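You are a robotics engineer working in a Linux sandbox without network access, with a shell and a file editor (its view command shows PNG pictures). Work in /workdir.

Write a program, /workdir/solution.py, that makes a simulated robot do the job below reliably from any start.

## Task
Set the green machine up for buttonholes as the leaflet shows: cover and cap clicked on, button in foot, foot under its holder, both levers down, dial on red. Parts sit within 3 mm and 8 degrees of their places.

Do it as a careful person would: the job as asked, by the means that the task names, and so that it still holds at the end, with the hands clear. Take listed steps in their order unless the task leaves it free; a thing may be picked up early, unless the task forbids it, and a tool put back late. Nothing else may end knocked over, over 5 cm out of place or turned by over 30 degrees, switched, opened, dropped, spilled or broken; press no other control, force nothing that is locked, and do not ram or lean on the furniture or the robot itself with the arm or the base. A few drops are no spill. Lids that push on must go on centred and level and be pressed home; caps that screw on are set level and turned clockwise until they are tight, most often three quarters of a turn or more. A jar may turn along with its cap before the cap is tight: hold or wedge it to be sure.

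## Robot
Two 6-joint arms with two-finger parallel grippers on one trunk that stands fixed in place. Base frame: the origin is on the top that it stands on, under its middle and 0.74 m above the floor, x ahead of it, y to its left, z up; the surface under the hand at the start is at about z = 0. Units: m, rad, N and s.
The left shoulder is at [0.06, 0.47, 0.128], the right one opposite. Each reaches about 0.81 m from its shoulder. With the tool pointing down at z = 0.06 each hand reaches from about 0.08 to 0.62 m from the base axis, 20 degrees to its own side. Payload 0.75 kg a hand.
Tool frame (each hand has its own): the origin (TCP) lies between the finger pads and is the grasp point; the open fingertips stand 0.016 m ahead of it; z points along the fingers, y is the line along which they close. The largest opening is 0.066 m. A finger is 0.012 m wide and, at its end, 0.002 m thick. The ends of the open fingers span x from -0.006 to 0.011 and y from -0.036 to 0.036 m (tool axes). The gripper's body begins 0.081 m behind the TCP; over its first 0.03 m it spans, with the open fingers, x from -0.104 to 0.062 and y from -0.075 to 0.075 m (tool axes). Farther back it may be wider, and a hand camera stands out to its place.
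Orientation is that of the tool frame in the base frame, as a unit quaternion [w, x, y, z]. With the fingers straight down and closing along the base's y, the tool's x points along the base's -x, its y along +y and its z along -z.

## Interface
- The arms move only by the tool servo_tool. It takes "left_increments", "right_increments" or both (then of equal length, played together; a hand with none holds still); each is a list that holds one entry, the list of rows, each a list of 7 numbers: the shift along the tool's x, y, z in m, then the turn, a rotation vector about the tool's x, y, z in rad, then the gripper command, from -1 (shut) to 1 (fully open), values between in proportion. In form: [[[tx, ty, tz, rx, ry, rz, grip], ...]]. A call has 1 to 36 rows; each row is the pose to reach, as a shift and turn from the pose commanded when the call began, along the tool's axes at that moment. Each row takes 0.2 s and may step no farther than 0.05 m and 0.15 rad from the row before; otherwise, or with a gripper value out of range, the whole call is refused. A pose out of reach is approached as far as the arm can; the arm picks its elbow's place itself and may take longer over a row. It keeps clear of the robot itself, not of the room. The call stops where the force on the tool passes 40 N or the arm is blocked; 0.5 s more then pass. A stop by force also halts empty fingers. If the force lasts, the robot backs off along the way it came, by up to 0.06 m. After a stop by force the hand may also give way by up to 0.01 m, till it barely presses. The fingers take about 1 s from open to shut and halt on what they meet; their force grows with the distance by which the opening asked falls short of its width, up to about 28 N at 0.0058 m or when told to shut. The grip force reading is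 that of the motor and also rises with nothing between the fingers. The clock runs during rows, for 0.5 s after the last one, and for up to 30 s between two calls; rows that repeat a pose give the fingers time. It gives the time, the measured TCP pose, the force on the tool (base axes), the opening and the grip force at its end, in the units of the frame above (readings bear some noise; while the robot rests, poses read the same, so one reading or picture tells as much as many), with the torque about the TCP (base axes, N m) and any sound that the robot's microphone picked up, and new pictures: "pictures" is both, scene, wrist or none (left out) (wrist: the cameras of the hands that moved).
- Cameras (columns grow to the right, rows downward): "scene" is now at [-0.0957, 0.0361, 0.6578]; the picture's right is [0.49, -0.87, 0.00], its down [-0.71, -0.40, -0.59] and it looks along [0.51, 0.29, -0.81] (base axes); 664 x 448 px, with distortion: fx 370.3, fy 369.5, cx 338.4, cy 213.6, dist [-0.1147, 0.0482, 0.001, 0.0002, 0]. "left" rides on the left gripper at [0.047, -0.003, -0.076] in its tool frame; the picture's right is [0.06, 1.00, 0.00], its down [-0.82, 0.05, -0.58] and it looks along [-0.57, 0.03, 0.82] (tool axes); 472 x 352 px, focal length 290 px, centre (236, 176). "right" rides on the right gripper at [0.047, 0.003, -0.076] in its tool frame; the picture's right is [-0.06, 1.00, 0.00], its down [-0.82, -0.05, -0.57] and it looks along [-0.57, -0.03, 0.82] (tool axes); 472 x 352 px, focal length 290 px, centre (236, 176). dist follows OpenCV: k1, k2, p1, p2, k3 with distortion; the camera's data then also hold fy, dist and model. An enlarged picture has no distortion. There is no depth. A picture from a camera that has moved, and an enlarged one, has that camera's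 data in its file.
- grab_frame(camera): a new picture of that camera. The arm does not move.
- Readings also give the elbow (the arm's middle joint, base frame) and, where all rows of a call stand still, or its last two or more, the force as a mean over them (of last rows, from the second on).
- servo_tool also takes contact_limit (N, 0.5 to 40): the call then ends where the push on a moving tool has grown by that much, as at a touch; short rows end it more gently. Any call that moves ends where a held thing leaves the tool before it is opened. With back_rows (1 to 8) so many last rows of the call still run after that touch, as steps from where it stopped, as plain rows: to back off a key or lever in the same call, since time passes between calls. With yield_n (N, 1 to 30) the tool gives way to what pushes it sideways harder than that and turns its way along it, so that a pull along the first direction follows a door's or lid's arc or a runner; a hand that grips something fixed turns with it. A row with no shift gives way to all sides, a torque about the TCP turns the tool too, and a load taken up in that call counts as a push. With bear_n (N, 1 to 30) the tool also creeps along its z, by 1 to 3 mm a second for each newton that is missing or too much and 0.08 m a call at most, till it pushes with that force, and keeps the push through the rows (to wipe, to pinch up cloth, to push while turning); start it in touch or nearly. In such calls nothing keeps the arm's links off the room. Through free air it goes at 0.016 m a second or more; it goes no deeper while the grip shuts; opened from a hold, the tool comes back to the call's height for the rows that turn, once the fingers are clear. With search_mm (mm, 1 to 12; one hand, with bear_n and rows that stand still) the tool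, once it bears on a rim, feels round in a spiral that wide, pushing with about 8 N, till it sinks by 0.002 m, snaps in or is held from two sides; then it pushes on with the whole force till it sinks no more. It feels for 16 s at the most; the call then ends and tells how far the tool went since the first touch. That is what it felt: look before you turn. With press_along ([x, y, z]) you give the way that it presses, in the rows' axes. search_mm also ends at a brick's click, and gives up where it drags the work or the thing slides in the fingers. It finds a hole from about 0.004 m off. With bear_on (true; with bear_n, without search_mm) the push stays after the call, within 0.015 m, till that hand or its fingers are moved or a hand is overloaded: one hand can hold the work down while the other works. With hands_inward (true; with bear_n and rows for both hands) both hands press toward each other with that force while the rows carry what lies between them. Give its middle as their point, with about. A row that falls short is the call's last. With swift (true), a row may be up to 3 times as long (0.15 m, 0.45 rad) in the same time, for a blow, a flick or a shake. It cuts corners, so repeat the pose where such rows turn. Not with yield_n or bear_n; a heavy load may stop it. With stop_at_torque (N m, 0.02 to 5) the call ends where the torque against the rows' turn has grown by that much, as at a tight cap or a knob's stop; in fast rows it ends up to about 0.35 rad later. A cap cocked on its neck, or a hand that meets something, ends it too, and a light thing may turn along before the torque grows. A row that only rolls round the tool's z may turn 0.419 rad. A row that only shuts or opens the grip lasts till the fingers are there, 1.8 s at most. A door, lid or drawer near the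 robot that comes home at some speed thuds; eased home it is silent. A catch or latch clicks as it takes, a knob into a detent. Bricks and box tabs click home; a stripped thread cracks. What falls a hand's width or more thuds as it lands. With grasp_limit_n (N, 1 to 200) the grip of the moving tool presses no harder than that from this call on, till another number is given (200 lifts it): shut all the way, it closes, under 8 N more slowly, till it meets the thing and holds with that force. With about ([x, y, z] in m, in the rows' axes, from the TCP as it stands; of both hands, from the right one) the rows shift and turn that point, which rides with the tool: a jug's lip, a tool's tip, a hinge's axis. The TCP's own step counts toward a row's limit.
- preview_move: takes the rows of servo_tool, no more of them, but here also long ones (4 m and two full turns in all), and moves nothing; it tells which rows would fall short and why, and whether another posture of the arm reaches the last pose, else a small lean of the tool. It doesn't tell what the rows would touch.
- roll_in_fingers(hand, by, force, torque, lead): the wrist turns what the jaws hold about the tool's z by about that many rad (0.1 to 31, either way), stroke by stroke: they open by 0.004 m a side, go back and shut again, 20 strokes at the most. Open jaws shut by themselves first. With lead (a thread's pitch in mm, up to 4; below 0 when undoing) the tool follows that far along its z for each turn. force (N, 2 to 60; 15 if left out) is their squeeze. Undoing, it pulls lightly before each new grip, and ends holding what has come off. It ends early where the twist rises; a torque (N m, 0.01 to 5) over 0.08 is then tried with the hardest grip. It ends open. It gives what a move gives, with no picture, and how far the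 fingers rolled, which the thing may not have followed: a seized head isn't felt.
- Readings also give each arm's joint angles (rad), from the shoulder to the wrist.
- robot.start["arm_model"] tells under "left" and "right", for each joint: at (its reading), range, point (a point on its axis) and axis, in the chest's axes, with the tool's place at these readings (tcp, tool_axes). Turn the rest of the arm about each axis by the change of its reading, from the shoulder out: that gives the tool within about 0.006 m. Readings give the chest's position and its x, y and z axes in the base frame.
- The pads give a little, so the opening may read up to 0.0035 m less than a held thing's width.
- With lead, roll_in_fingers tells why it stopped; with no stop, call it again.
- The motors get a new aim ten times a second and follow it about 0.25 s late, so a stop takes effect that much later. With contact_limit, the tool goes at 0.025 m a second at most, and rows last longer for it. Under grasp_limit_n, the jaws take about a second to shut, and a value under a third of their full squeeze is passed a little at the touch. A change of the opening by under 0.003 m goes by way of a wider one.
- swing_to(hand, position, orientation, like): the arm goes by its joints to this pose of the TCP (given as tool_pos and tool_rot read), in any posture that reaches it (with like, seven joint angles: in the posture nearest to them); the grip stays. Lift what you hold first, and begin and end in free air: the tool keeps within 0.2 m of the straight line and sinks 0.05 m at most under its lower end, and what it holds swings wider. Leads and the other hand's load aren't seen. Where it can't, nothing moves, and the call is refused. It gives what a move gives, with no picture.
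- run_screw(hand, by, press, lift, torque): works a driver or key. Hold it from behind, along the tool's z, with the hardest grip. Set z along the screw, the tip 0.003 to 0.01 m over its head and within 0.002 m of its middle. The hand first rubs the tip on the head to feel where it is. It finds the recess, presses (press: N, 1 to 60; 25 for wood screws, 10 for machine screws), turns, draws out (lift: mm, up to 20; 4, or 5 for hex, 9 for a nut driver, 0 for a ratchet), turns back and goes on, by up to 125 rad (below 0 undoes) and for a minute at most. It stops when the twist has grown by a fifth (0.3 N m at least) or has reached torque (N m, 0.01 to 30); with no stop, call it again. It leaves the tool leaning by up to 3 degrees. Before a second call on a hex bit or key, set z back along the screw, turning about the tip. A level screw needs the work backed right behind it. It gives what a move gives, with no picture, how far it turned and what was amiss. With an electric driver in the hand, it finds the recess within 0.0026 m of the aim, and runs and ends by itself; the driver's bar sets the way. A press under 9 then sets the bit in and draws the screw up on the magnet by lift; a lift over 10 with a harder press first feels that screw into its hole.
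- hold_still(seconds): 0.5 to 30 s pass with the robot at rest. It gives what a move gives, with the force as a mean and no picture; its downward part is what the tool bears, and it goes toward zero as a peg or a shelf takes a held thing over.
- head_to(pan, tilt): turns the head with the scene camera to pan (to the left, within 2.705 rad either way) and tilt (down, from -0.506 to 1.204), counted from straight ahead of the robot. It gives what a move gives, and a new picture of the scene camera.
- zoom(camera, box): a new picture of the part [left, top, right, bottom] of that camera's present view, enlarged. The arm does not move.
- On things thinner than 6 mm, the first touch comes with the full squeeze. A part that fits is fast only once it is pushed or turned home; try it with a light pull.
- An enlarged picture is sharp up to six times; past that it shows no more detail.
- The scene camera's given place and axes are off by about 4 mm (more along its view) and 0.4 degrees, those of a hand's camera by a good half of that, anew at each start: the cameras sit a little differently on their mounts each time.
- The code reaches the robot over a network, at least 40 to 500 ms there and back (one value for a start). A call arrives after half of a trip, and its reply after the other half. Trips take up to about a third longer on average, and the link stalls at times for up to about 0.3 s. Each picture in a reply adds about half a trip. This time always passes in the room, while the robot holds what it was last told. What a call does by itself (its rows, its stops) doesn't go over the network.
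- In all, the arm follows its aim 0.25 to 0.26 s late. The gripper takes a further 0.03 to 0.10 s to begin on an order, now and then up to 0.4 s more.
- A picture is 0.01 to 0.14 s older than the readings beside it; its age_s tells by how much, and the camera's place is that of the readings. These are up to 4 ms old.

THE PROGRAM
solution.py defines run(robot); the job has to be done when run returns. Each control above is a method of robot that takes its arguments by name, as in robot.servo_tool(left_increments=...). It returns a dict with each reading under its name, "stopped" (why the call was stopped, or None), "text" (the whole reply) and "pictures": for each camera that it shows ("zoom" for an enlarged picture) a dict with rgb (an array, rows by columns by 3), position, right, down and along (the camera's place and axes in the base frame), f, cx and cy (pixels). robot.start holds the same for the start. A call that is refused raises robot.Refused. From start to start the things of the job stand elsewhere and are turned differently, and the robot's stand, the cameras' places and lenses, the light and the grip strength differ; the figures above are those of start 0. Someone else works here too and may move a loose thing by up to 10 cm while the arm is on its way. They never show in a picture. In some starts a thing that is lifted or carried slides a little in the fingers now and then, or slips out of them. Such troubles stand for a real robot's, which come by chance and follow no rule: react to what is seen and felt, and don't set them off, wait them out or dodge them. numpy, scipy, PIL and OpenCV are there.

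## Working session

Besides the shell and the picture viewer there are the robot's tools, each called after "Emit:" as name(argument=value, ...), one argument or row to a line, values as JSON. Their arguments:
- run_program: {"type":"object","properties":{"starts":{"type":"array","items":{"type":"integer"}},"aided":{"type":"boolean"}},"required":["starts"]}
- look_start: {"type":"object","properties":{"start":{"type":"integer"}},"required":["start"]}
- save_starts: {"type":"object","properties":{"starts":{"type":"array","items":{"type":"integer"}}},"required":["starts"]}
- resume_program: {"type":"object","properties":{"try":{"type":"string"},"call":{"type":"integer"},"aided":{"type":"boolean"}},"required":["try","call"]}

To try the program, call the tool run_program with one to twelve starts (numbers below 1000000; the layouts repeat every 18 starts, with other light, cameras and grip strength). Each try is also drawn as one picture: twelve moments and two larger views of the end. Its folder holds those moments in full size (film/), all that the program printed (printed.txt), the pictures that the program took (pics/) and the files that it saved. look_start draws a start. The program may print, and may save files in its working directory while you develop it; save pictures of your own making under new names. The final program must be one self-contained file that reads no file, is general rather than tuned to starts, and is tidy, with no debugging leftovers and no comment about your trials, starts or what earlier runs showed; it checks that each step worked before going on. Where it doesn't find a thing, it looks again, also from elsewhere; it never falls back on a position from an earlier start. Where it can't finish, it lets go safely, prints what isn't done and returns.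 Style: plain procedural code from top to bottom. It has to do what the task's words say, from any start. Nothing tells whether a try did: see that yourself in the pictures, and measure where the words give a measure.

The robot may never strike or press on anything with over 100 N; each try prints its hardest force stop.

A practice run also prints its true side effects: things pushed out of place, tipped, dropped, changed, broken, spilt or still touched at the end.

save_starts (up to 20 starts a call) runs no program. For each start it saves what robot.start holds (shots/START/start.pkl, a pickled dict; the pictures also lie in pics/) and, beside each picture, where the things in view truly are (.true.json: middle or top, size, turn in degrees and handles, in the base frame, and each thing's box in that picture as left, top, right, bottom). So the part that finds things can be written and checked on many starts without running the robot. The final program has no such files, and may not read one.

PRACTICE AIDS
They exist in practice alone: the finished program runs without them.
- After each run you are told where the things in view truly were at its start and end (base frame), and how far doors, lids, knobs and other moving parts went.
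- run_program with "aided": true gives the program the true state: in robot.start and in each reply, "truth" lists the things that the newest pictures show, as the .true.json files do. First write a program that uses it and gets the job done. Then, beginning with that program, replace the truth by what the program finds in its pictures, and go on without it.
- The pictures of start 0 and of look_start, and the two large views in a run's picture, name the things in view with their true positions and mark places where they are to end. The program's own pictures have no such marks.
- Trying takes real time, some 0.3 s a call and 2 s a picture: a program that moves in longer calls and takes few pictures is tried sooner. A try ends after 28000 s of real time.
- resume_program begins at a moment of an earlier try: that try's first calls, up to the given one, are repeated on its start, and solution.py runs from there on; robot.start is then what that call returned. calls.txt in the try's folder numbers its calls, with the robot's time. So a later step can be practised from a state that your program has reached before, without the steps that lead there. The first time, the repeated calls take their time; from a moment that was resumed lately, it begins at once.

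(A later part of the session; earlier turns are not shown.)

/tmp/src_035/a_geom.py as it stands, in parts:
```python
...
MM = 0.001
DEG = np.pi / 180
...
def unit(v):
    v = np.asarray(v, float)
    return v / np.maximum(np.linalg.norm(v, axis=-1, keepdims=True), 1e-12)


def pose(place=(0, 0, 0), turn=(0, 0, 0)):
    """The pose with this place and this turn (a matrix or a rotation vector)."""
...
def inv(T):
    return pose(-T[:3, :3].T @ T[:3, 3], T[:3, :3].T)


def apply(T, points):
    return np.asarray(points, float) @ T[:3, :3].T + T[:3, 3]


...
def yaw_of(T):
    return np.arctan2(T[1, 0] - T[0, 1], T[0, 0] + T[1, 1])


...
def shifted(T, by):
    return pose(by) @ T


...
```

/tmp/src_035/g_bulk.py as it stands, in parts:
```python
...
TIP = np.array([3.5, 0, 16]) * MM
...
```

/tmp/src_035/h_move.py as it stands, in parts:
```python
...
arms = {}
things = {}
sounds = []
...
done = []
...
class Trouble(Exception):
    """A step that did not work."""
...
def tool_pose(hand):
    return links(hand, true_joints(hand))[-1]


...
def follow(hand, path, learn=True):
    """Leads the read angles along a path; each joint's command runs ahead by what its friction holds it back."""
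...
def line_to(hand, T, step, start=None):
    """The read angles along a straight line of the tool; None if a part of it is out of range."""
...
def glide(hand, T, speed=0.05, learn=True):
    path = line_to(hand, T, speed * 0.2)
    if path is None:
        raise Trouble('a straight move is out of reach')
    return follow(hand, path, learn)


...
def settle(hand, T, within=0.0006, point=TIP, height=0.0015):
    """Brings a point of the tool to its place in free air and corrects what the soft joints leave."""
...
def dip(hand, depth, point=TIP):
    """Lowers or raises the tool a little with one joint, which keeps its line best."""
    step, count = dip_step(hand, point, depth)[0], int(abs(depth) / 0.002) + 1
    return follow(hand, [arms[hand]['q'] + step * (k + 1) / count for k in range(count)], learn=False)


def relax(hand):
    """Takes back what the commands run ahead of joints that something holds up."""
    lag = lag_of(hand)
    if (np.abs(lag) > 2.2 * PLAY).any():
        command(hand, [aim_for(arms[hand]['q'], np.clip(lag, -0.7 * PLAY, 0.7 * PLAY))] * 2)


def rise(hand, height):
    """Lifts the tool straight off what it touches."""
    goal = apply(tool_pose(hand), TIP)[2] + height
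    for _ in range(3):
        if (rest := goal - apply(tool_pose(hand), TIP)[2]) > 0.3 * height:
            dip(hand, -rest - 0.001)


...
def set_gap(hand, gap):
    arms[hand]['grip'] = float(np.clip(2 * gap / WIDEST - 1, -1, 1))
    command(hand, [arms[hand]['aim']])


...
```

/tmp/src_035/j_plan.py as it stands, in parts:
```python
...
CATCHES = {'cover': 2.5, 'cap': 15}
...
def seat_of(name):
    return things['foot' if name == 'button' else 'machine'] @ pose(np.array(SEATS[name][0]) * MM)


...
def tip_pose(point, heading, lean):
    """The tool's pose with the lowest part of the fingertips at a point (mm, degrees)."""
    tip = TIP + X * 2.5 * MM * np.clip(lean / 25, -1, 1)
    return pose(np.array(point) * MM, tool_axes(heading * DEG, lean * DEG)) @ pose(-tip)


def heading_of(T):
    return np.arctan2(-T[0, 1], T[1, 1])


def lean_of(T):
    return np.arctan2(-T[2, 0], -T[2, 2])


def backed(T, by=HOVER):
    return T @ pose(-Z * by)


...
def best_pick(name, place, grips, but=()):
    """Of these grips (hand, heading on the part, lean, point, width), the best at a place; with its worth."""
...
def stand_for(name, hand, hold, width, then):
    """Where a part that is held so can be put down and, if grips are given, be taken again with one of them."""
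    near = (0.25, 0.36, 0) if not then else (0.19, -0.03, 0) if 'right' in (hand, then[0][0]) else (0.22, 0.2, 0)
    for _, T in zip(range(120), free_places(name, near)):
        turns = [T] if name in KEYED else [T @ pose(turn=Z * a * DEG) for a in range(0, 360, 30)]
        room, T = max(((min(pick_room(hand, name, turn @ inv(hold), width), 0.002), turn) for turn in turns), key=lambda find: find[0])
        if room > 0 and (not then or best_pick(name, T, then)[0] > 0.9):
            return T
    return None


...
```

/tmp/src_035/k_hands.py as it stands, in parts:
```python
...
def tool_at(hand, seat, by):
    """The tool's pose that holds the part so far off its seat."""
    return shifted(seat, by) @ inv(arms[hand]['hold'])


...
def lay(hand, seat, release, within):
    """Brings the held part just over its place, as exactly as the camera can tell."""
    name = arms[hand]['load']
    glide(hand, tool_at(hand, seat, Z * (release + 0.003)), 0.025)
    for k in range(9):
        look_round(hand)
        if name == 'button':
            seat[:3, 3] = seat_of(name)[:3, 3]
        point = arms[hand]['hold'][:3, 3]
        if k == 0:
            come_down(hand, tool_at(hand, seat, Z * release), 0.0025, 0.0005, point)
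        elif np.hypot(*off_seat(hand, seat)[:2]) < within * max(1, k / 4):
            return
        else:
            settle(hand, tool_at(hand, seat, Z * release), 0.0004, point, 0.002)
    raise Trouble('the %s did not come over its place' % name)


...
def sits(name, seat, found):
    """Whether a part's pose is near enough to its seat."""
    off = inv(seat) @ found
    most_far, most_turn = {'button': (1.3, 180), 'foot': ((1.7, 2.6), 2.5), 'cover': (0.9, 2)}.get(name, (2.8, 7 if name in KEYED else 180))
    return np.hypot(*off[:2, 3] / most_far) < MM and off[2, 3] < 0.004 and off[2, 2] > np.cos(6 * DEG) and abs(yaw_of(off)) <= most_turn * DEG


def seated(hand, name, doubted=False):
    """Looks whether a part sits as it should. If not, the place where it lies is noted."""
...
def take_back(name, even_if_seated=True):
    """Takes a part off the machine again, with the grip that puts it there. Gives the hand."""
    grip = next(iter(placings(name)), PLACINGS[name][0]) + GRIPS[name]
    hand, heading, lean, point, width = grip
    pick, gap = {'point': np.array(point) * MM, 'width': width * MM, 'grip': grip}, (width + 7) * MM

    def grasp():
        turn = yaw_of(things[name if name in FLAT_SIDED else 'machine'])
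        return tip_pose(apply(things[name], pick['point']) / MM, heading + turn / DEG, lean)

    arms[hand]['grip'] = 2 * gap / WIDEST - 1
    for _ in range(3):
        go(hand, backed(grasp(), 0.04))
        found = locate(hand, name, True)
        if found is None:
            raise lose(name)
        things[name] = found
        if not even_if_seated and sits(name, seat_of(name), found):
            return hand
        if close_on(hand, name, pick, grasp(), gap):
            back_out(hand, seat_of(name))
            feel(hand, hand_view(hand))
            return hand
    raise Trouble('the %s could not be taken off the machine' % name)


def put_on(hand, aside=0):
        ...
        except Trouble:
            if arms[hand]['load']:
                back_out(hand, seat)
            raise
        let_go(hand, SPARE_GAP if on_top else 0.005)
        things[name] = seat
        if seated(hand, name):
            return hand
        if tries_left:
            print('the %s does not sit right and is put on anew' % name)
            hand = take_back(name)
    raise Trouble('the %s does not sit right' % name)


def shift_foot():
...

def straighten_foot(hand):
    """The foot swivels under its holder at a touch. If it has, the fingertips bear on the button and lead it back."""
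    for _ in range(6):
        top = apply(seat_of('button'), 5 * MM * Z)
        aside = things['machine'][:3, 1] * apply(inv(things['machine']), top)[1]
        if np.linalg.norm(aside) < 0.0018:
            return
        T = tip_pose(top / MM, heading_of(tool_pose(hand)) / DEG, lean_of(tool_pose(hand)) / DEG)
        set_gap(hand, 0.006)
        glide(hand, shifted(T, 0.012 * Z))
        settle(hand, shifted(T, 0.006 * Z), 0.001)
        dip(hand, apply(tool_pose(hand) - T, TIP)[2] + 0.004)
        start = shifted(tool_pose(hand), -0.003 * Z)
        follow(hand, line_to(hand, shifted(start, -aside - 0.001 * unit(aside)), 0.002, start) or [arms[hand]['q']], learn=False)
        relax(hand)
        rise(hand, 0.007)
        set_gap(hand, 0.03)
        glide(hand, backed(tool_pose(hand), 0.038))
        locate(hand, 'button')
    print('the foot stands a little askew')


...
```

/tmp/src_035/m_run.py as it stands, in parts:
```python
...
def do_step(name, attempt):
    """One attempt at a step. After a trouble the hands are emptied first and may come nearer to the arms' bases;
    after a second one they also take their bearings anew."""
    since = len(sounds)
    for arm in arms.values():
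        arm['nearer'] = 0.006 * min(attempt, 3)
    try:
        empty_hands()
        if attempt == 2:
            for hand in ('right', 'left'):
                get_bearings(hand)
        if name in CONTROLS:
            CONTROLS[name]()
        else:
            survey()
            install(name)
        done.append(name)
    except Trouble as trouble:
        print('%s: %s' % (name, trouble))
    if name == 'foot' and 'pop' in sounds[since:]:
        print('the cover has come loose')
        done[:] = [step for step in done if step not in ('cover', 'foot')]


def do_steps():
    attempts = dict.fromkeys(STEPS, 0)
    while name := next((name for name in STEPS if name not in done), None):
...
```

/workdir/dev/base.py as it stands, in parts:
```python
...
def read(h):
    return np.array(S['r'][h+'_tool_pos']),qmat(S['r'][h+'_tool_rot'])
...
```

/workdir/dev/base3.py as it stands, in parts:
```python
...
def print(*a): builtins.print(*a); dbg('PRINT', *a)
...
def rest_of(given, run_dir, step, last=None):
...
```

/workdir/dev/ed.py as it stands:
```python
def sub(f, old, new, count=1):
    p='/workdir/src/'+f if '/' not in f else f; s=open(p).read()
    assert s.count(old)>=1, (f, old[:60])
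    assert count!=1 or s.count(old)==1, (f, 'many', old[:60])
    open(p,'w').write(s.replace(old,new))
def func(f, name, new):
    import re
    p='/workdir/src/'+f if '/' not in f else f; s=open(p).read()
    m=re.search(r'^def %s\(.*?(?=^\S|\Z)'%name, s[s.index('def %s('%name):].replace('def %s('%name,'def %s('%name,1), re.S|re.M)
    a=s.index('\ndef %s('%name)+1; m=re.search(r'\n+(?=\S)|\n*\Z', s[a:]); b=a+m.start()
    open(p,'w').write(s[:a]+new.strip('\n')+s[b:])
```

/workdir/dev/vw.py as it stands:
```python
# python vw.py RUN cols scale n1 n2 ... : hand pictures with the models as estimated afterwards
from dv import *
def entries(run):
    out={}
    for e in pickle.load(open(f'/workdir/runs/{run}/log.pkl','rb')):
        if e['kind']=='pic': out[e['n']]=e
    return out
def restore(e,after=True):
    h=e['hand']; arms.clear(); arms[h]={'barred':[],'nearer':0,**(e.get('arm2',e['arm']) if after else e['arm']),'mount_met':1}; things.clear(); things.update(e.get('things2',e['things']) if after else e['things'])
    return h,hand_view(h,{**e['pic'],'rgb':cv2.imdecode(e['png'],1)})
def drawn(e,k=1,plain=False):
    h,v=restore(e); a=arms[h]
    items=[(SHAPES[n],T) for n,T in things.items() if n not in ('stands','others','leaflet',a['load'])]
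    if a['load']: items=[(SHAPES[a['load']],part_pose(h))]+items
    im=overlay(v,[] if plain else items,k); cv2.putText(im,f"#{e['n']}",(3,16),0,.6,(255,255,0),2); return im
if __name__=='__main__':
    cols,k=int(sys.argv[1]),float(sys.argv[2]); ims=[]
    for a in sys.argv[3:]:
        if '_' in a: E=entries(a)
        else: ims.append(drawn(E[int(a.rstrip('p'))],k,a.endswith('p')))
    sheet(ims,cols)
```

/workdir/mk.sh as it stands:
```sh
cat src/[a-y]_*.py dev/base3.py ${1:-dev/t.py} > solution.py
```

```bash
cd /workdir; for r in runs/03[345]*; do awk '/== button/,/== trip/' $r/detail.txt | grep -B3 -A3 -m1 release | awk -v r=${r:5} '/feel/{for(i=1;i<=NF;i++) if($i=="truth"){z=$(i+3); if(z !~ /^z/) z=$(i+4)}} /release/{rel=$0} /seat button/{s=$0; sub(/.*\] \[ */,"",s); print r, z, rel, substr($0,index($0,"mets"),60), $NF}'; done | cut -c1-170; for r in runs/03[345]*; do awk '/== button/,/== trip/' $r/detail.txt | grep heard; done | cut -c1-100; cd dev; python vw.py 3 1.0 035_start48 104 105p 106p 107 109 111
```

```text
033_start19 z83   release [-0.4 -0.   8.2] tilt 0.2 mets [0.68, 0.75, 0.64] [-0.1 -0.  -0.1] [-0.   0.   0.4] se tilt1
033_start20 z85   release [-0.   0.1  7.7] tilt 0.7 mets [0.67, 0.8, 0.7] [ 0.5 -0.5 -0.2] [-0.1  0.1 -0.3] seat tilt0
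033_start21 z84   release [0.3 0.1 9.2] tilt 0.1 mets [0.72, 0.76, 0.69] [-0.2  0.3 -0.1] [-0.   0.   0.6] se tilt0
033_start22 z84   release [ 0.5 -0.  10.6] tilt 0.2 mets [0.72, 0.82, 0.71] [ 0.4 -0.3 -0.2] [ 0.  -0.1 -0.1] se tilt1
033_start23 z87   release [0.1 0.4 9.5] tilt 0.3 mets [0.73, 0.78, 0.64] [ 0.   0.2 -0. ] [-0.1  0.  -0.1] se tilt0
033_start24 z83   release [-0.  -0.1  7.4] tilt 0.5 mets [0.75, 0.78, 0.69] [ 0.4  0.1 -0.1] [-0.   0.1  0.7] se tilt0
033_start26 z88   release [ 0.   0.1 12.6] tilt 0.2 mets [0.92, 0.84] [ 0.   0.  -0.1] [-0.  -0.  -0.1] seat [42 tilt1
033_start27 z87   release [-0.   0.2 10.7] tilt 0.6 mets [0.75, 0.78, 0.68] [ 0.   0.1 -0.1] [ 0.  -0.1  0.5] se tilt0
034_start25 z84   release [-0.1 -0.4  8.2] tilt 0.4 mets [0.68, 0.83, 0.62] [-0.4 -0.3 -0. ] [ 0.  -0.   0.4] se tilt1
034_start30 z82   release [0.5 0.1 8.1] tilt 0.4 mets [0.51, 0.73, 0.59, 0.61] [-0.4  0.4 -0. ] [-0.  -0.   0 tilt0
034_start31 z82   release [-0.4  0.1  8.1] tilt 0.2 mets [0.64, 0.8, 0.66] [-0.  -0.4 -0.1] [ 0.   0.1 -0.2] sea tilt0
034_start32 z81   release [-0.2  0.1  7.1] tilt 0.5 mets [0.69, 0.75, 0.64] [ 0.8  0.6 -0. ] [-0.   0.1  0.5] se tilt0
034_start33 z84   release [-0.2  0.   9. ] tilt 0.4 mets [0.73, 0.79, 0.73] [ 0.1 -0.1 -0.1] [-0.   0.1  0.1] se tilt1
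034_start36 z90   release [-0.1 -0.1 15.4] tilt 0.3 mets [0.66, 0.83, 0.75] [ 0.  -0.2 -0. ] [-0.  -0.  -0.4] se tilt0
034_start37 z85   release [-0.2  0.1  9.3] tilt 0.2 mets [0.67, 0.76, 0.7] [-0.  -0.1 -0.1] [-0.  -0.   0.8] sea tilt0
034_start40 z83   release [-0.2 -0.2  9. ] tilt 0.5 mets [0.73, 0.73, 0.68] [-0.3 -0.3 -0.1] [ 0.  -0.1  0.2] se tilt0
034_start47 z83   release [-0.1 -0.2  8.5] tilt 0.2 mets [0.76, 0.8, 0.66] [ 0.4  0.1 -0.1] [ 0.   0.  -0.3] sea tilt0
034_start7 z83   release [-0.2 -0.4  7.4] tilt 0.2 mets [0.62, 0.78, 0.65] [ 0.5  0.2 -0.2] [0.1 0.  0.1] seat  tilt0
035_start28 z88   release [ 0.3  0.3 10.1] tilt 0.4 mets [0.58, 0.81, 0.59, 0.61] [ 0.4  0.1 -0.1] [0.  0.  0.6] tilt0
035_start38 z85   release [-0.5  0.2  8.7] tilt 0.7 mets [0.68, 0.82, 0.6, 0.65] [ 0.4 -0.2 -0.1] [  0.   -0.  - tilt0
035_start39 z87   release [ 0.1 -0.1 10.7] tilt 0.3 mets [0.74, 0.77, 0.74] [-0.2  0.2 -0. ] [-0.   0.   0.2] se tilt0
035_start40 z85   release [-0.   0.4  8.3] tilt 1.1 mets [0.58, 0.8, 0.69] [ 0.1 -0.4 -0.1] [ 0.  -0.1 90.8] sea tilt0
035_start41 z85   release [-0.2  0.2  7.2] tilt 0.7 mets [0.58, 0.83, 0.64] [ 0.1 -0.3 -0.1] [0.  0.  1.7] seat  tilt0
035_start42 z84   release [ 0.4 -0.3  9.6] tilt 0.1 mets [0.72, 0.76, 0.67] [-0.2  0.5 -0.1] [ 0.   0.  89.9] se tilt0
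035_start43 z85   release [ 0.2 -0.1  7.8] tilt 0.8 mets [0.76, 0.85, 0.76] [0.2 0.1 0.1] [ 0.  -0.  -0.1] seat  tilt0
035_start44 z85   release [0.3 0.4 9.5] tilt 0.5 mets [0.65, 0.77, 0.66] [-0.3  0.2 -0.1] [   0.1    0.  -179 tilt0
035_start45 z81   release [-0.3 -0.1  7.2] tilt 0.4 mets [0.72, 0.77, 0.64] [ 0.   0.5 -0.3] [ 0.1  0.  91. ] se tilt1
035_start46 z88   release [ 0.1  0.4 11.7] tilt 0.2 mets [0.74, 0.83, 0.67] [0.2 0.3 0. ] [-0.1  0.  80.5] seat  tilt1
035_start48 z87   release [ 0.1 -0.5  8.6] tilt 0.7 mets [0.71, 0.78, 0.67] [ 2.1 -2.8  0.1] [ 0.2 -0.1 89.9] se tilt12
035_start49 z89   release [-0.1 -0.5 12.5] tilt 0.7 mets [0.65, 0.84, 0.67] [-0.2  0.3 -0.1] [  0.    0.  179.5] tilt0
    ! 1842.7 heard: click
```

View /workdir/pics/m.png

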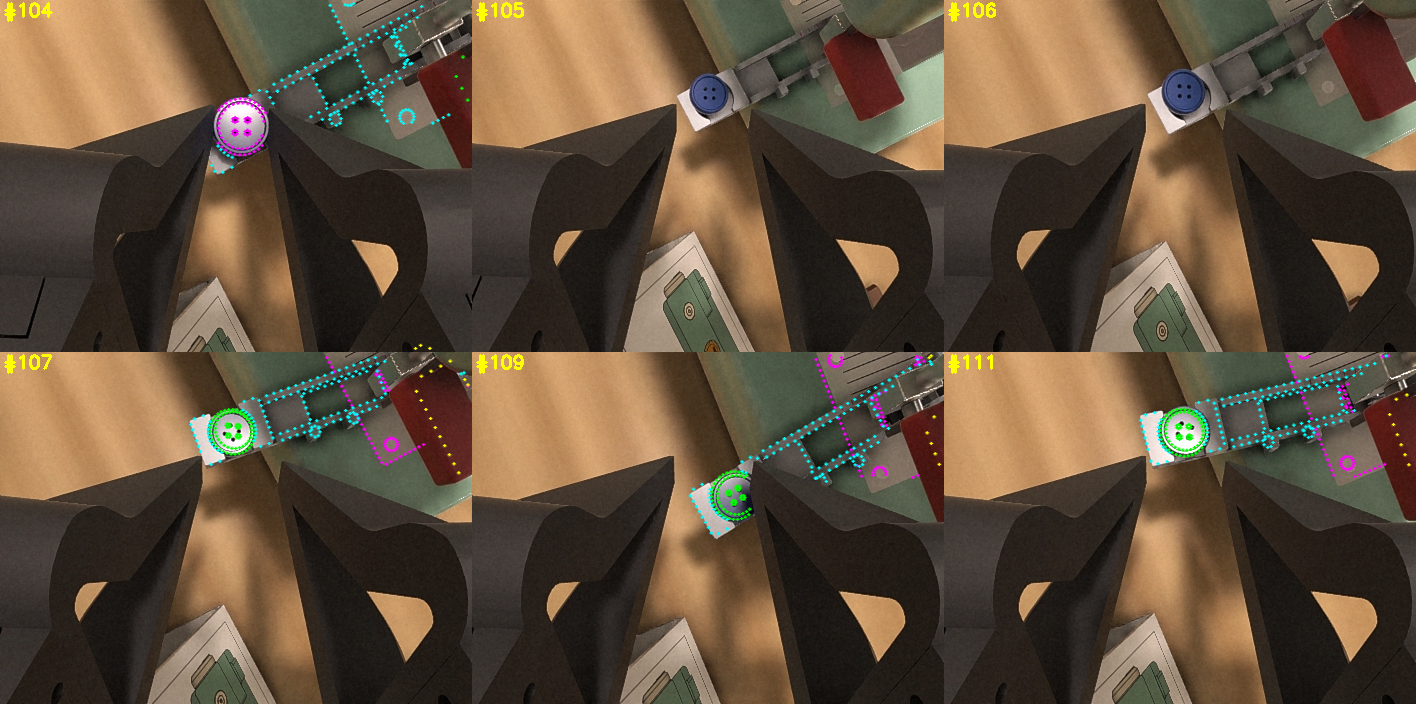

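```bash
cd /workdir/dev; python - <<'E'
from ed import *
sub('k_hands.py',"""        seat[:3, 3] = seat_of(name)[:3, 3]
    if name == 'cover':""","""        seat[:] = pose(seat_of(name)[:3, 3], Z * yaw_of(seat))
    if name == 'cover':""")
sub('k_hands.py','''    """Takes a part off the machine again, with the grip that puts it there. Gives the hand."""''','''    """Takes a part off the machine again, with the grip that puts it there. Gives the hand.
    The button is only looked at, since the fingers find no hold on it between the foot's jaws."""''')
sub('k_hands.py',"if not even_if_seated and sits(name, seat_of(name), found):","if name == 'button' or not even_if_seated and sits(name, seat_of(name), found):")
sub('k_hands.py',"""        if tries_left:
            print('the %s does not sit right and is put on anew' % name)
            hand = take_back(name)
""","""        if tries_left:
            print('the %s does not seem to sit right' % name)
            hand = take_back(name, name in CATCHES)
            if not arms[hand]['load']:
                return hand
""")
s=open('/workdir/src/k_hands.py').read().replace('straighten_foot','seat_button'); open('/workdir/src/k_hands.py','w').write(s)
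func('k_hands.py','seat_button','''
def seat_button(hand):
    """The fingertips bear on the button and lead it into its tray, if it lies on a jaw. In the same way
    they lead the foot back into line, which swivels under its holder at a touch."""
    for tries_left in range(8, -1, -1):
        seat, top = seat_of('button'), apply(things['button'], 5 * MM * Z)
        in_tray = sits('button', seat, things['button'])
        way = -things['machine'][:3, 1] * apply(inv(things['machine']), top)[1] if in_tray else (seat[:3, 3] - top) * (1, 1, 0)
        if in_tray and np.linalg.norm(way) < (0.0018 if tries_left else 0.003):
            return
        if not tries_left:
            raise Trouble('the foot stands askew' if in_tray else 'the button is not in its tray')
        T = tip_pose(top / MM, heading_of(tool_pose(hand)) / DEG, lean_of(tool_pose(hand)) / DEG)
        set_gap(hand, 0.006)
        glide(hand, shifted(T, 0.012 * Z))
        settle(hand, shifted(T, 0.006 * Z), 0.001)
        dip(hand, apply(tool_pose(hand) - T, TIP)[2] + 0.004)
        start = shifted(tool_pose(hand), -0.003 * Z)
        follow(hand, line_to(hand, shifted(start, way + 0.001 * unit(way)), 0.002, start) or [arms[hand]['q']], learn=False)
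        relax(hand)
        rise(hand, 0.007)
        set_gap(hand, 0.03)
        glide(hand, backed(tool_pose(hand), 0.038))
        seated(hand, 'button', True)
''')
sub('j_plan.py',"""        if room > 0 and (not then or best_pick(name, T, then)[0] > 0.9):""","""        if room > 0 and (not then or all(best_pick(name, shifted(T, 0.004 * off), then)[0] > 0.85 for off in (X, Y, -X, -Y))):""")
sub('j_plan.py','''    """Where a part that is held so can be put down and, if grips are given, be taken again with one of them."""''','''    """Where a part that is held so can be put down and, if grips are given, be taken again with one of them, also if it lands a little off."""''')
sub('m_run.py',"""        done[:] = [step for step in done if step not in ('cover', 'foot')]
""","""        done[:] = [step for step in done if step not in ('cover', 'foot')]
    if name == 'button' and 'click' in sounds[since:] and 'lifter' in done:
        print('the lifter may have come up')
        done.remove('lifter')
""")
E
cat pl.py | head -40; cat > t.py <<'E'
def run(given): rest_of(given, '035_start48', 'button', 'button')
E
cd ..; sh mk.sh; grep "^== " runs/035_start48/detail.txt | head -12 | tr '\n' ';'
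```

```text
from tiles import *
import time,json
class R: pass
def setup(s):
    things.clear(); things['stands']=np.eye(4)
    for h in OTHER: arms[h]={'off':np.zeros(8),'q':PARKED.copy(),'load':None,'gap':.066,'barred':[],'nearer':0}
    T={t['name']:t for t in json.load(open(f'/workdir/shots/{s}/pics/000_scene.true.json'))['things']}
    things['machine']=things['others']=machine_true(s)
    things.update({n:things['machine']@control_pose(n,0) for n in ('lifter','trip','dial')})
    for n in NAMES:
        P=true_pose(n,T)
        if P is not None: things[n]=P
    if 'leaflet' in things: things['leaflet']=things['leaflet']@LEAFLET_SLANT
    if s==15: things['spindle']=pose([.526,.04,0])
if __name__=='__main__':
  import tiles,dv
  for s in map(int,sys.argv[1:]):
    setup(s); out=[]; t0=time.time()
    for n in ['basket','bobbin','cover','cam','spindle','felt','reel','cap','foot','button']:
        if n in things:
          try:
            then=fitting_grips(n); p=plan_pick(n,then)
            txt=f"{n}[{len(placings(n))}]"+('X' if p is None else f"{p['hand'][0]}{p['grip'][2]}"+('' if p['grip'][3]==GRIPS[n][0] else '*'))
            if p and not p['fits']:
                S=stand_for(n,p['hand'],inv(p['grasp'])@things[n],p['width'],then); txt+=f">({S[0,3]:.2f},{S[1,3]:.2f},{np.degrees(yaw_of(S)):.0f})"
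          except Trouble as e: txt=f'{n}:noroom'
          out.append(txt)
        things[n]=seat_of(n)
    print(s,' '.join(out),f'{time.time()-t0:.0f}s',flush=True)
== basket call 19 attempt 0;== bobbin call 77 attempt 0;== cover call 115 attempt 0;== cam call 179 attempt 0;== spindle call 240 attempt 0;== felt call 308 attempt 0;== reel call 389 attempt 0;== cap call 469 attempt 0;== foot call 518 attempt 0;== lifter call 590 attempt 0;== button call 599 attempt 0;== button call 752 attempt 1;
```

Emit:
resume_program(
  try="035_start48",
  call=599,
  aided=true,
)

```text
start 48: the program ran to its end; ended at 1542 s after 60 calls; force stops 0; side effects: none; picture: runs/036_start48/film.png
truly, at the start (base frame, m): black bobbin basket middle [0.41, 0.481, 0.007], turned 64.0 degrees; plastic bobbin middle [0.224, 0.252, 0.006], turned -32.0 degrees; yellow buttonhole cam middle [0.214, 0.422, 0.008], turned -78.0 degrees; long spool spindle middle [0.139, 0.201, 0.047], turned -45.0 degrees; red felt washer middle [0.382, 0.296, 0.016], turned -86.0 degrees; silk reel middle [0.442, 0.288, 0.027], turned 84.0 degrees; grey sliding foot middle [0.196, 0.314, 0.005], turned 83.0 degrees; coat button middle [0.386, 0.234, 0.017], turned -86.0 degrees; smoked well cover middle [0.133, 0.195, 0.006], turned -54.0 degrees; reel cap middle [0.216, 0.126, 0.008], turned 101.0 degrees; green pattern dial middle [0.285, -0.162, 0.156], turned to -60.0 degrees (shut -60.0, open 60.0); small parts rest middle [0.382, 0.296, 0.01], turned -86.0 degrees; buttonhole leaflet middle [0.571, 0.312, 0.133], turned -90.0 degrees; red trip lever middle [0.383, 0.057, 0.132], slid to 0.0 (shut 0.0, open 0.036)
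truly, at the end (base frame, m): yellow buttonhole cam middle [0.349, -0.064, 0.245], turned -90.0 degrees; long spool spindle middle [0.351, -0.159, 0.269], turned 176.0 degrees; silk reel middle [0.352, -0.159, 0.277], turned -65.0 degrees; grey sliding foot middle [0.377, 0.034, 0.077], turned -90.0 degrees; coat button middle [0.426, 0.031, 0.078], turned 156.0 degrees; smoked well cover middle [0.304, 0.032, 0.075], turned -90.0 degrees; reel cap middle [0.351, -0.159, 0.312], turned 121.0 degrees; green pattern dial middle [0.285, -0.162, 0.156], turned to -60.0 degrees (shut -60.0, open 60.0); small parts rest middle [0.382, 0.296, 0.01], turned -86.0 degrees; buttonhole leaflet middle [0.571, 0.312, 0.133], turned -90.0 degrees
truly, parts that move: green pattern dial turns from -60 (shut) to 60 (open) degrees: -60 at the start, -60 to -60 on the way, -60 at the end; red trip lever slides from 0 (shut) to 36 (open) mm: 0 at the start, 0 to 0 on the way, 0 at the end; cream lifter lever turns from 0 (shut) to 55 (open) degrees: 0 at the start, 0 to 55 on the way, 54.9 at the end; spare machine foot holder slides from 0 (shut) to 9 (open) mm: 9 at the start, 9 to 9 on the way, 9 at the end
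```

```bash
cd /workdir; cat > dev/tb.py <<'E'
_lay = lay
def lay(hand, seat, release, within):
    _lay(hand, seat, release, within)
    settle(hand, shifted(tool_at(hand, seat, Z * (release - 0.001)), np.array(OFFSET) * MM), 0.0004, arms[hand]['hold'][:3, 3], 0.002)
def run(given): rest_of(given, '035_start48', 'button', 'button')
E
(cat dev/tb.py; echo "OFFSET=(1.5,-4.5,0)") > dev/t.py; sh mk.sh; cd dev; python pl.py 0 1 2 3 4 5 6 7 8 > /tmp/pl1.txt & cd /workdir/dev; python pl.py 9 10 11 12 13 14 15 16 17 > /tmp/pl2.txt; wait; cat /tmp/pl1.txt /tmp/pl2.txt | sed 's/\[[0-9]*\]//g'
```

```text
0 basketl-35 bobbinl-35 coverl-12>(0.16,0.12,0) caml-35 spindlel-12>(0.19,-0.03,30) feltl-12>(0.19,-0.03,120) reell-12>(0.19,-0.03,0) capr-32 footl-12>(0.22,0.21,0) buttonl-35 19s
1 basketl0>(0.22,0.21,0) bobbinl-35 coverl-35 caml-35 spindlel-12>(0.19,-0.03,120) feltl0>(0.19,-0.03,0) reell-12>(0.19,-0.03,0) capr-25 footl-42 buttonl-35 23s
2 basketl-35 bobbinl-35 coverl-12>(0.22,0.21,0) caml-35 spindlel-12>(0.19,-0.03,0) feltl-12>(0.19,-0.03,120) reell-12>(0.19,-0.03,30) capl-12>(0.19,-0.03,0) footl0>(0.22,0.21,0) buttonl-35 26s
3 basketl-12>(0.31,0.30,90) bobbinl-35 coverl-35 caml-35 spindler-32 feltl-12>(0.19,-0.03,0) reell-12>(0.19,-0.03,0) capr-25 footl-44>(0.22,0.21,0) buttonl-35 15s
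4 basketl-35 bobbinl-35 coverl-35 caml-35 spindlel-12>(0.19,-0.03,0) feltl0>(0.19,-0.03,0) reell-12>(0.19,-0.03,0) capl-12>(0.19,-0.03,0) footl-12>(0.22,0.21,0) buttonl-35 19s
5 basketl-12>(0.22,0.21,0) bobbinl-35 coverl-12>(0.22,0.21,0) caml-35 spindlel-12>(0.19,-0.03,0) feltl-12>(0.19,-0.03,0) reell-12>(0.19,-0.03,0) capl-12>(0.19,-0.03,0) footl-12>(0.22,0.21,0) buttonl-35 23s
6 basketl-35 bobbinl-35 coverl-35 camr-25 spindler-32 feltl-12>(0.19,-0.03,120) reell-12>(0.19,-0.03,60) capl-12>(0.19,-0.03,90) footl-42 buttonl-35 18s
7 basketl-35 bobbinl-35 coverl-35 caml0>(0.25,0.24,-45) spindlel-12>(0.19,-0.03,30) feltl-12>(0.19,-0.03,120) reelr-25 capl0>(0.19,-0.03,0) footl15*>(0.22,0.21,0) buttonl-35 21s
8 basketl-35 bobbinl-35 coverl-35 caml-12>(0.22,0.21,0) spindlel-12>(0.19,-0.03,30) feltl-12>(0.19,-0.03,120) reell-12>(0.19,-0.03,30) capl-12>(0.19,-0.03,0) footl-12>(0.22,0.21,0) buttonl-35 22s
9 basketl-35 bobbinl-35 coverl-12*>(0.16,0.21,0) caml-35 spindler-25 feltl-12>(0.19,-0.03,120) reelr-25 capr-32 footl-25*>(0.22,0.21,0) buttonl-35 11s
10 basketl-12>(0.22,0.21,0) bobbinl-35 coverl-30 caml-35 spindlel-12>(0.19,-0.03,0) feltl0>(0.19,-0.03,0) reell-12>(0.19,-0.03,0) capl-12>(0.19,-0.03,0) footl-42 buttonl-35 27s
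11 basketl-12>(0.16,0.21,0) bobbinl-35 coverl-35 caml-42 spindlel-12>(0.19,-0.03,0) feltl0>(0.19,-0.03,0) reell-12>(0.19,-0.03,0) capl-12>(0.19,-0.03,30) footl-12>(0.22,0.21,0) buttonl-35 31s
12 basketl0>(0.25,0.18,-90) bobbinl-35 coverl-35 caml-12>(0.22,0.21,0) spindler-32 feltl-12>(0.19,-0.03,120) reell-12>(0.19,-0.03,30) capr-25 footl-12>(0.22,0.21,0) buttonl-35 21s
13 basketl-12>(0.25,0.21,0) bobbinl-35 coverl-12>(0.25,0.21,0) caml-35 spindlel-12>(0.19,-0.03,0) feltl-12>(0.19,-0.03,120) reell-12>(0.19,-0.03,0) capr-32 footl-38>(0.22,0.21,0) buttonl-35 24s
14 basketl-12>(0.22,0.21,0) bobbinl-35 coverl-12>(0.22,0.21,0) caml-12>(0.22,0.21,45) spindlel-12>(0.19,-0.03,0) feltl0>(0.19,-0.03,0) reell-12>(0.19,-0.03,0) capl-44>(0.19,-0.03,-60) footl0>(0.22,0.21,0) buttonl-35 33s
15 basketl-35 bobbinl-35 coverl-12>(0.22,0.15,-90) caml-35 spindlel30*>(0.19,-0.03,0) feltl-12>(0.19,-0.03,120) reell-38>(0.19,-0.03,0) capr-25 footl-42 buttonl-35 18s
16 basketl-12>(0.25,0.21,0) bobbinl-35 coverl-35 caml-42 spindlel-12>(0.19,-0.09,90) feltl0>(0.19,-0.09,0) reelr-25 capr-25 footl-38*>(0.22,0.21,0) buttonl-29 13s
17 basketl-40 bobbinl-35 coverl0>(0.22,0.21,45) caml-12>(0.22,0.21,0) spindler-25 feltl-12>(0.19,-0.03,120) reell-12>(0.19,-0.03,60) capl-12>(0.19,-0.03,30) footl-38*>(0.25,0.21,0) buttonl-35 19s
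```

Emit:
resume_program(
  try="035_start48",
  call=599,
  aided=true,
)

```text
start 48: the program ran to its end; ended at 1566 s after 71 calls; force stops 0; side effects: none; picture: runs/037_start48/film.png
truly, at the start (base frame, m): black bobbin basket middle [0.41, 0.481, 0.007], turned 64.0 degrees; plastic bobbin middle [0.224, 0.252, 0.006], turned -32.0 degrees; yellow buttonhole cam middle [0.214, 0.422, 0.008], turned -78.0 degrees; long spool spindle middle [0.139, 0.201, 0.047], turned -45.0 degrees; red felt washer middle [0.382, 0.296, 0.016], turned -86.0 degrees; silk reel middle [0.442, 0.288, 0.027], turned 84.0 degrees; grey sliding foot middle [0.196, 0.314, 0.005], turned 83.0 degrees; coat button middle [0.386, 0.234, 0.017], turned -86.0 degrees; smoked well cover middle [0.133, 0.195, 0.006], turned -54.0 degrees; reel cap middle [0.216, 0.126, 0.008], turned 101.0 degrees; green pattern dial middle [0.285, -0.162, 0.156], turned to -60.0 degrees (shut -60.0, open 60.0); small parts rest middle [0.382, 0.296, 0.01], turned -86.0 degrees; buttonhole leaflet middle [0.571, 0.312, 0.133], turned -90.0 degrees; red trip lever middle [0.383, 0.057, 0.132], slid to 0.0 (shut 0.0, open 0.036)
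truly, at the end (base frame, m): yellow buttonhole cam middle [0.349, -0.064, 0.245], turned -90.0 degrees; long spool spindle middle [0.351, -0.159, 0.269], turned 176.0 degrees; silk reel middle [0.352, -0.159, 0.277], turned -65.0 degrees; grey sliding foot middle [0.377, 0.034, 0.077], turned -90.0 degrees; coat button middle [0.427, 0.031, 0.078], turned 151.0 degrees; smoked well cover middle [0.304, 0.032, 0.075], turned -90.0 degrees; reel cap middle [0.351, -0.159, 0.312], turned 121.0 degrees; green pattern dial middle [0.285, -0.162, 0.156], turned to -60.0 degrees (shut -60.0, open 60.0); small parts rest middle [0.382, 0.296, 0.01], turned -86.0 degrees; buttonhole leaflet middle [0.571, 0.312, 0.133], turned -90.0 degrees
truly, parts that move: green pattern dial turns from -60 (shut) to 60 (open) degrees: -60 at the start, -60 to -60 on the way, -60 at the end; red trip lever slides from 0 (shut) to 36 (open) mm: 0 at the start, 0 to 0 on the way, 0 at the end; cream lifter lever turns from 0 (shut) to 55 (open) degrees: 55 at the start, 54 to 55 on the way, 54.8 at the end; spare machine foot holder slides from 0 (shut) to 9 (open) mm: 9 at the start, 8.8 to 9 on the way, 9 at the end
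the button does not seem to sit right
```

```bash
cd /workdir; r=$(ls -d runs/0*_start48 | tail -1); sed -n '/release/,$p' $r/detail.txt | grep -v "sight machine" | cut -c1-200; (cat dev/tb.py; echo "OFFSET=(-3.5,2.5,0)") > dev/t.py; sh mk.sh
```

```text
  release [ 1.8 -4.5  7.6] tilt 0.5
  #6 sight foot 0.83 tool [0.1 0.  0.2] 0.0 at [377.7  29.5  72.4] 2 truth [377.8  30.5] z72 yaw1 tilt0
  #6 seat button mets [0.7, 0.83, 0.67] [ 2.6 -3.2  0.2] [  0.2  -0.2 175.6] seat [427.1  31.   75.3] truth [428.8  25.5] z75 yaw-119 tilt13
PRINT the button does not seem to sit right
  #7 sight foot 0.82 tool [-0.  -0.  -0.1] 0.0 at [377.8  29.5  72.4] 2 truth [377.8  30.5] z72 yaw1 tilt0
  #7 seat button mets [0.78, 0.82, 0.66, 0.82] [-3.5  3.4 -2.3] [-2.3  7.2  2.1] seat [427.2  31.1  75.3] truth [428.8  25.5] z75 yaw-119 tilt13
  #8 sight foot 0.76 tool [-0.  -0.   0.1] 0.0 at [377.9  29.7  72.4] 2 truth [377.8  30.5] z72 yaw1 tilt0
  #8 seat button mets [0.76, 0.76, 0.62, 0.63] [-0.1  0.3 -0. ] [ 0.   0.  94.5] seat [427.3  31.5  75.3] truth [427.8  29.5] z75 yaw-118 tilt0
  #9 sight foot 0.80 tool [-0.1 -0.1  0.2] 0.0 at [378.2  29.2  72.4] 1 truth [378.8  30.5] z72 yaw0 tilt0
  #9 seat button mets [0.76, 0.8, 0.66, 0.64] [-0.7  0.6  0.1] [  0.    0.  -85.7] seat [427.7  29.9  75.3] truth [428.8  27.5] z75 yaw-119 tilt0
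```

```bash
cd /workdir
tail -2 solution.py
```

```text
def run(given): rest_of(given, '035_start48', 'button', 'button')
OFFSET=(-3.5,2.5,0)
```

Emit:
resume_program(
  try="035_start48",
  call=599,
  aided=true,
)

```text
start 48: the program ran to its end; ended at 1555 s after 66 calls; force stops 0; side effects: none; picture: runs/038_start48/film.png
truly, at the start (base frame, m): black bobbin basket middle [0.41, 0.481, 0.007], turned 64.0 degrees; plastic bobbin middle [0.224, 0.252, 0.006], turned -32.0 degrees; yellow buttonhole cam middle [0.214, 0.422, 0.008], turned -78.0 degrees; long spool spindle middle [0.139, 0.201, 0.047], turned -45.0 degrees; red felt washer middle [0.382, 0.296, 0.016], turned -86.0 degrees; silk reel middle [0.442, 0.288, 0.027], turned 84.0 degrees; grey sliding foot middle [0.196, 0.314, 0.005], turned 83.0 degrees; coat button middle [0.386, 0.234, 0.017], turned -86.0 degrees; smoked well cover middle [0.133, 0.195, 0.006], turned -54.0 degrees; reel cap middle [0.216, 0.126, 0.008], turned 101.0 degrees; green pattern dial middle [0.285, -0.162, 0.156], turned to -60.0 degrees (shut -60.0, open 60.0); small parts rest middle [0.382, 0.296, 0.01], turned -86.0 degrees; buttonhole leaflet middle [0.571, 0.312, 0.133], turned -90.0 degrees; red trip lever middle [0.383, 0.057, 0.132], slid to 0.0 (shut 0.0, open 0.036)
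truly, at the end (base frame, m): yellow buttonhole cam middle [0.349, -0.064, 0.245], turned -90.0 degrees; long spool spindle middle [0.351, -0.159, 0.269], turned 176.0 degrees; silk reel middle [0.352, -0.159, 0.277], turned -65.0 degrees; grey sliding foot middle [0.377, 0.034, 0.077], turned -91.0 degrees; coat button middle [0.427, 0.031, 0.078], turned 162.0 degrees; smoked well cover middle [0.304, 0.032, 0.075], turned -90.0 degrees; reel cap middle [0.351, -0.159, 0.312], turned 121.0 degrees; green pattern dial middle [0.285, -0.162, 0.156], turned to -60.0 degrees (shut -60.0, open 60.0); small parts rest middle [0.382, 0.296, 0.01], turned -86.0 degrees; buttonhole leaflet middle [0.571, 0.312, 0.133], turned -90.0 degrees
truly, parts that move: green pattern dial turns from -60 (shut) to 60 (open) degrees: -60 at the start, -60 to -60 on the way, -60 at the end; red trip lever slides from 0 (shut) to 36 (open) mm: 0 at the start, 0 to 0 on the way, 0 at the end; cream lifter lever turns from 0 (shut) to 55 (open) degrees: 55 at the start, 54.5 to 55 on the way, 54.7 at the end; spare machine foot holder slides from 0 (shut) to 9 (open) mm: 9 at the start, 8.9 to 9 on the way, 9 at the end
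```

```bash
cd /workdir; r=$(ls -d runs/0*_start48 | tail -1); sed -n '/release/,$p' $r/detail.txt | grep -v "sight machine" | cut -c1-200; (cat dev/tb.py; echo "OFFSET=(4.5,2.5,0)") > dev/t.py; sh mk.sh
```

```text
  release [-3.1  2.4  8.8] tilt 0.7
  #7 sight foot 0.78 tool [-0.  -0.  -0.1] 0.0 at [377.8  29.6  72.4] 2 truth [377.8  30.5] z72 yaw1 tilt0
  #7 seat button mets [0.59, 0.78, 0.6, 0.66] [ 0.1 -0.2  0. ] [ -0.    0.  -80.1] seat [427.2  31.2  75.3] truth [427.8  29.5] z75 yaw-107 tilt0
  #8 sight foot 0.75 tool [-0.2 -0.2  0.1] 0.0 at [378.2  28.9  72.4] -0 truth [378.8  30.5] z72 yaw-1 tilt0
  #8 seat button mets [0.76, 0.75, 0.62, 0.64] [-0.2 -0.7 -0. ] [  0.    0.1 -83.9] seat [427.7  28.8  75.3] truth [428.8  27.5] z75 yaw-108 tilt0
```

Emit:
resume_program(
  try="035_start48",
  call=599,
  aided=true,
)

```text
start 48: the program ran to its end; ended at 2089 s after 268 calls; force stops 0; side effects: none; picture: runs/039_start48/film.png
truly, at the start (base frame, m): black bobbin basket middle [0.41, 0.481, 0.007], turned 64.0 degrees; plastic bobbin middle [0.224, 0.252, 0.006], turned -32.0 degrees; yellow buttonhole cam middle [0.214, 0.422, 0.008], turned -78.0 degrees; long spool spindle middle [0.139, 0.201, 0.047], turned -45.0 degrees; red felt washer middle [0.382, 0.296, 0.016], turned -86.0 degrees; silk reel middle [0.442, 0.288, 0.027], turned 84.0 degrees; grey sliding foot middle [0.196, 0.314, 0.005], turned 83.0 degrees; coat button middle [0.386, 0.234, 0.017], turned -86.0 degrees; smoked well cover middle [0.133, 0.195, 0.006], turned -54.0 degrees; reel cap middle [0.216, 0.126, 0.008], turned 101.0 degrees; green pattern dial middle [0.285, -0.162, 0.156], turned to -60.0 degrees (shut -60.0, open 60.0); small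 parts rest middle [0.382, 0.296, 0.01], turned -86.0 degrees; buttonhole leaflet middle [0.571, 0.312, 0.133], turned -90.0 degrees; red trip lever middle [0.383, 0.057, 0.132], slid to 0.0 (shut 0.0, open 0.036)
truly, at the end (base frame, m): yellow buttonhole cam middle [0.349, -0.064, 0.245], turned -90.0 degrees; long spool spindle middle [0.351, -0.159, 0.269], turned 176.0 degrees; silk reel middle [0.352, -0.159, 0.277], turned -65.0 degrees; grey sliding foot middle [0.376, 0.034, 0.077], turned -90.0 degrees; coat button middle [0.425, 0.053, 0.01], turned -121.0 degrees; smoked well cover middle [0.304, 0.032, 0.075], turned -90.0 degrees; reel cap middle [0.351, -0.159, 0.312], turned 121.0 degrees; red trip lever middle [0.383, 0.057, 0.132], slid to 0.0 (shut 0.0, open 0.036); spare machine foot holder middle [0.353, 0.032, 0.105], slid to 0.009 (shut 0.0, open 0.009); cream lifter lever middle [0.326, -0.029, 0.132], turned to 54.8 degrees (shut 0.0, open 55.0); green pattern dial middle [0.285, -0.162, 0.156], turned to -60.0 degrees (shut -60.0, open 60.0); small parts rest middle [0.382, 0.296, 0.01], turned -86.0 degrees; buttonhole leaflet middle [0.571, 0.312, 0.133], turned -90.0 degrees
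truly, parts that move: green pattern dial turns from -60 (shut) to 60 (open) degrees: -60 at the start, -60 to -60 on the way, -60 at the end; red trip lever slides from 0 (shut) to 36 (open) mm: 0 at the start, 0 to 0 on the way, 0 at the end; cream lifter lever turns from 0 (shut) to 55 (open) degrees: 55 at the start, 53.5 to 55 on the way, 54.8 at the end; spare machine foot holder slides from 0 (shut) to 9 (open) mm: 9 at the start, 8.8 to 9 on the way, 9 at the end
the button does not seem to sit right
button: the button is not where it was
the button shows nowhere on the table and is sought on the machine
button: the button is not where it was
the button shows nowhere on the table and is sought on the machine
button: the button is not where it was
the button shows nowhere on the table and is sought on the machine
button: the button is not where it was
the button shows nowhere on the table and is sought on the machine
button: the button is not where it was
the button shows nowhere on the table and is sought on the machine
button: the button is not where it was
the button shows nowhere on the table and is sought on the machine
button: the button is not where it was
Traceback (most recent call last):
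  File "solution.py", line 2363, in rest_of
    do_steps()
    ~~~~~~~~^^
  File "solution.py", line 2193, in do_steps
    raise Trouble('the step with the %s kept failing' % name)
<run_path>.Trouble: the step with the button kept failing
```

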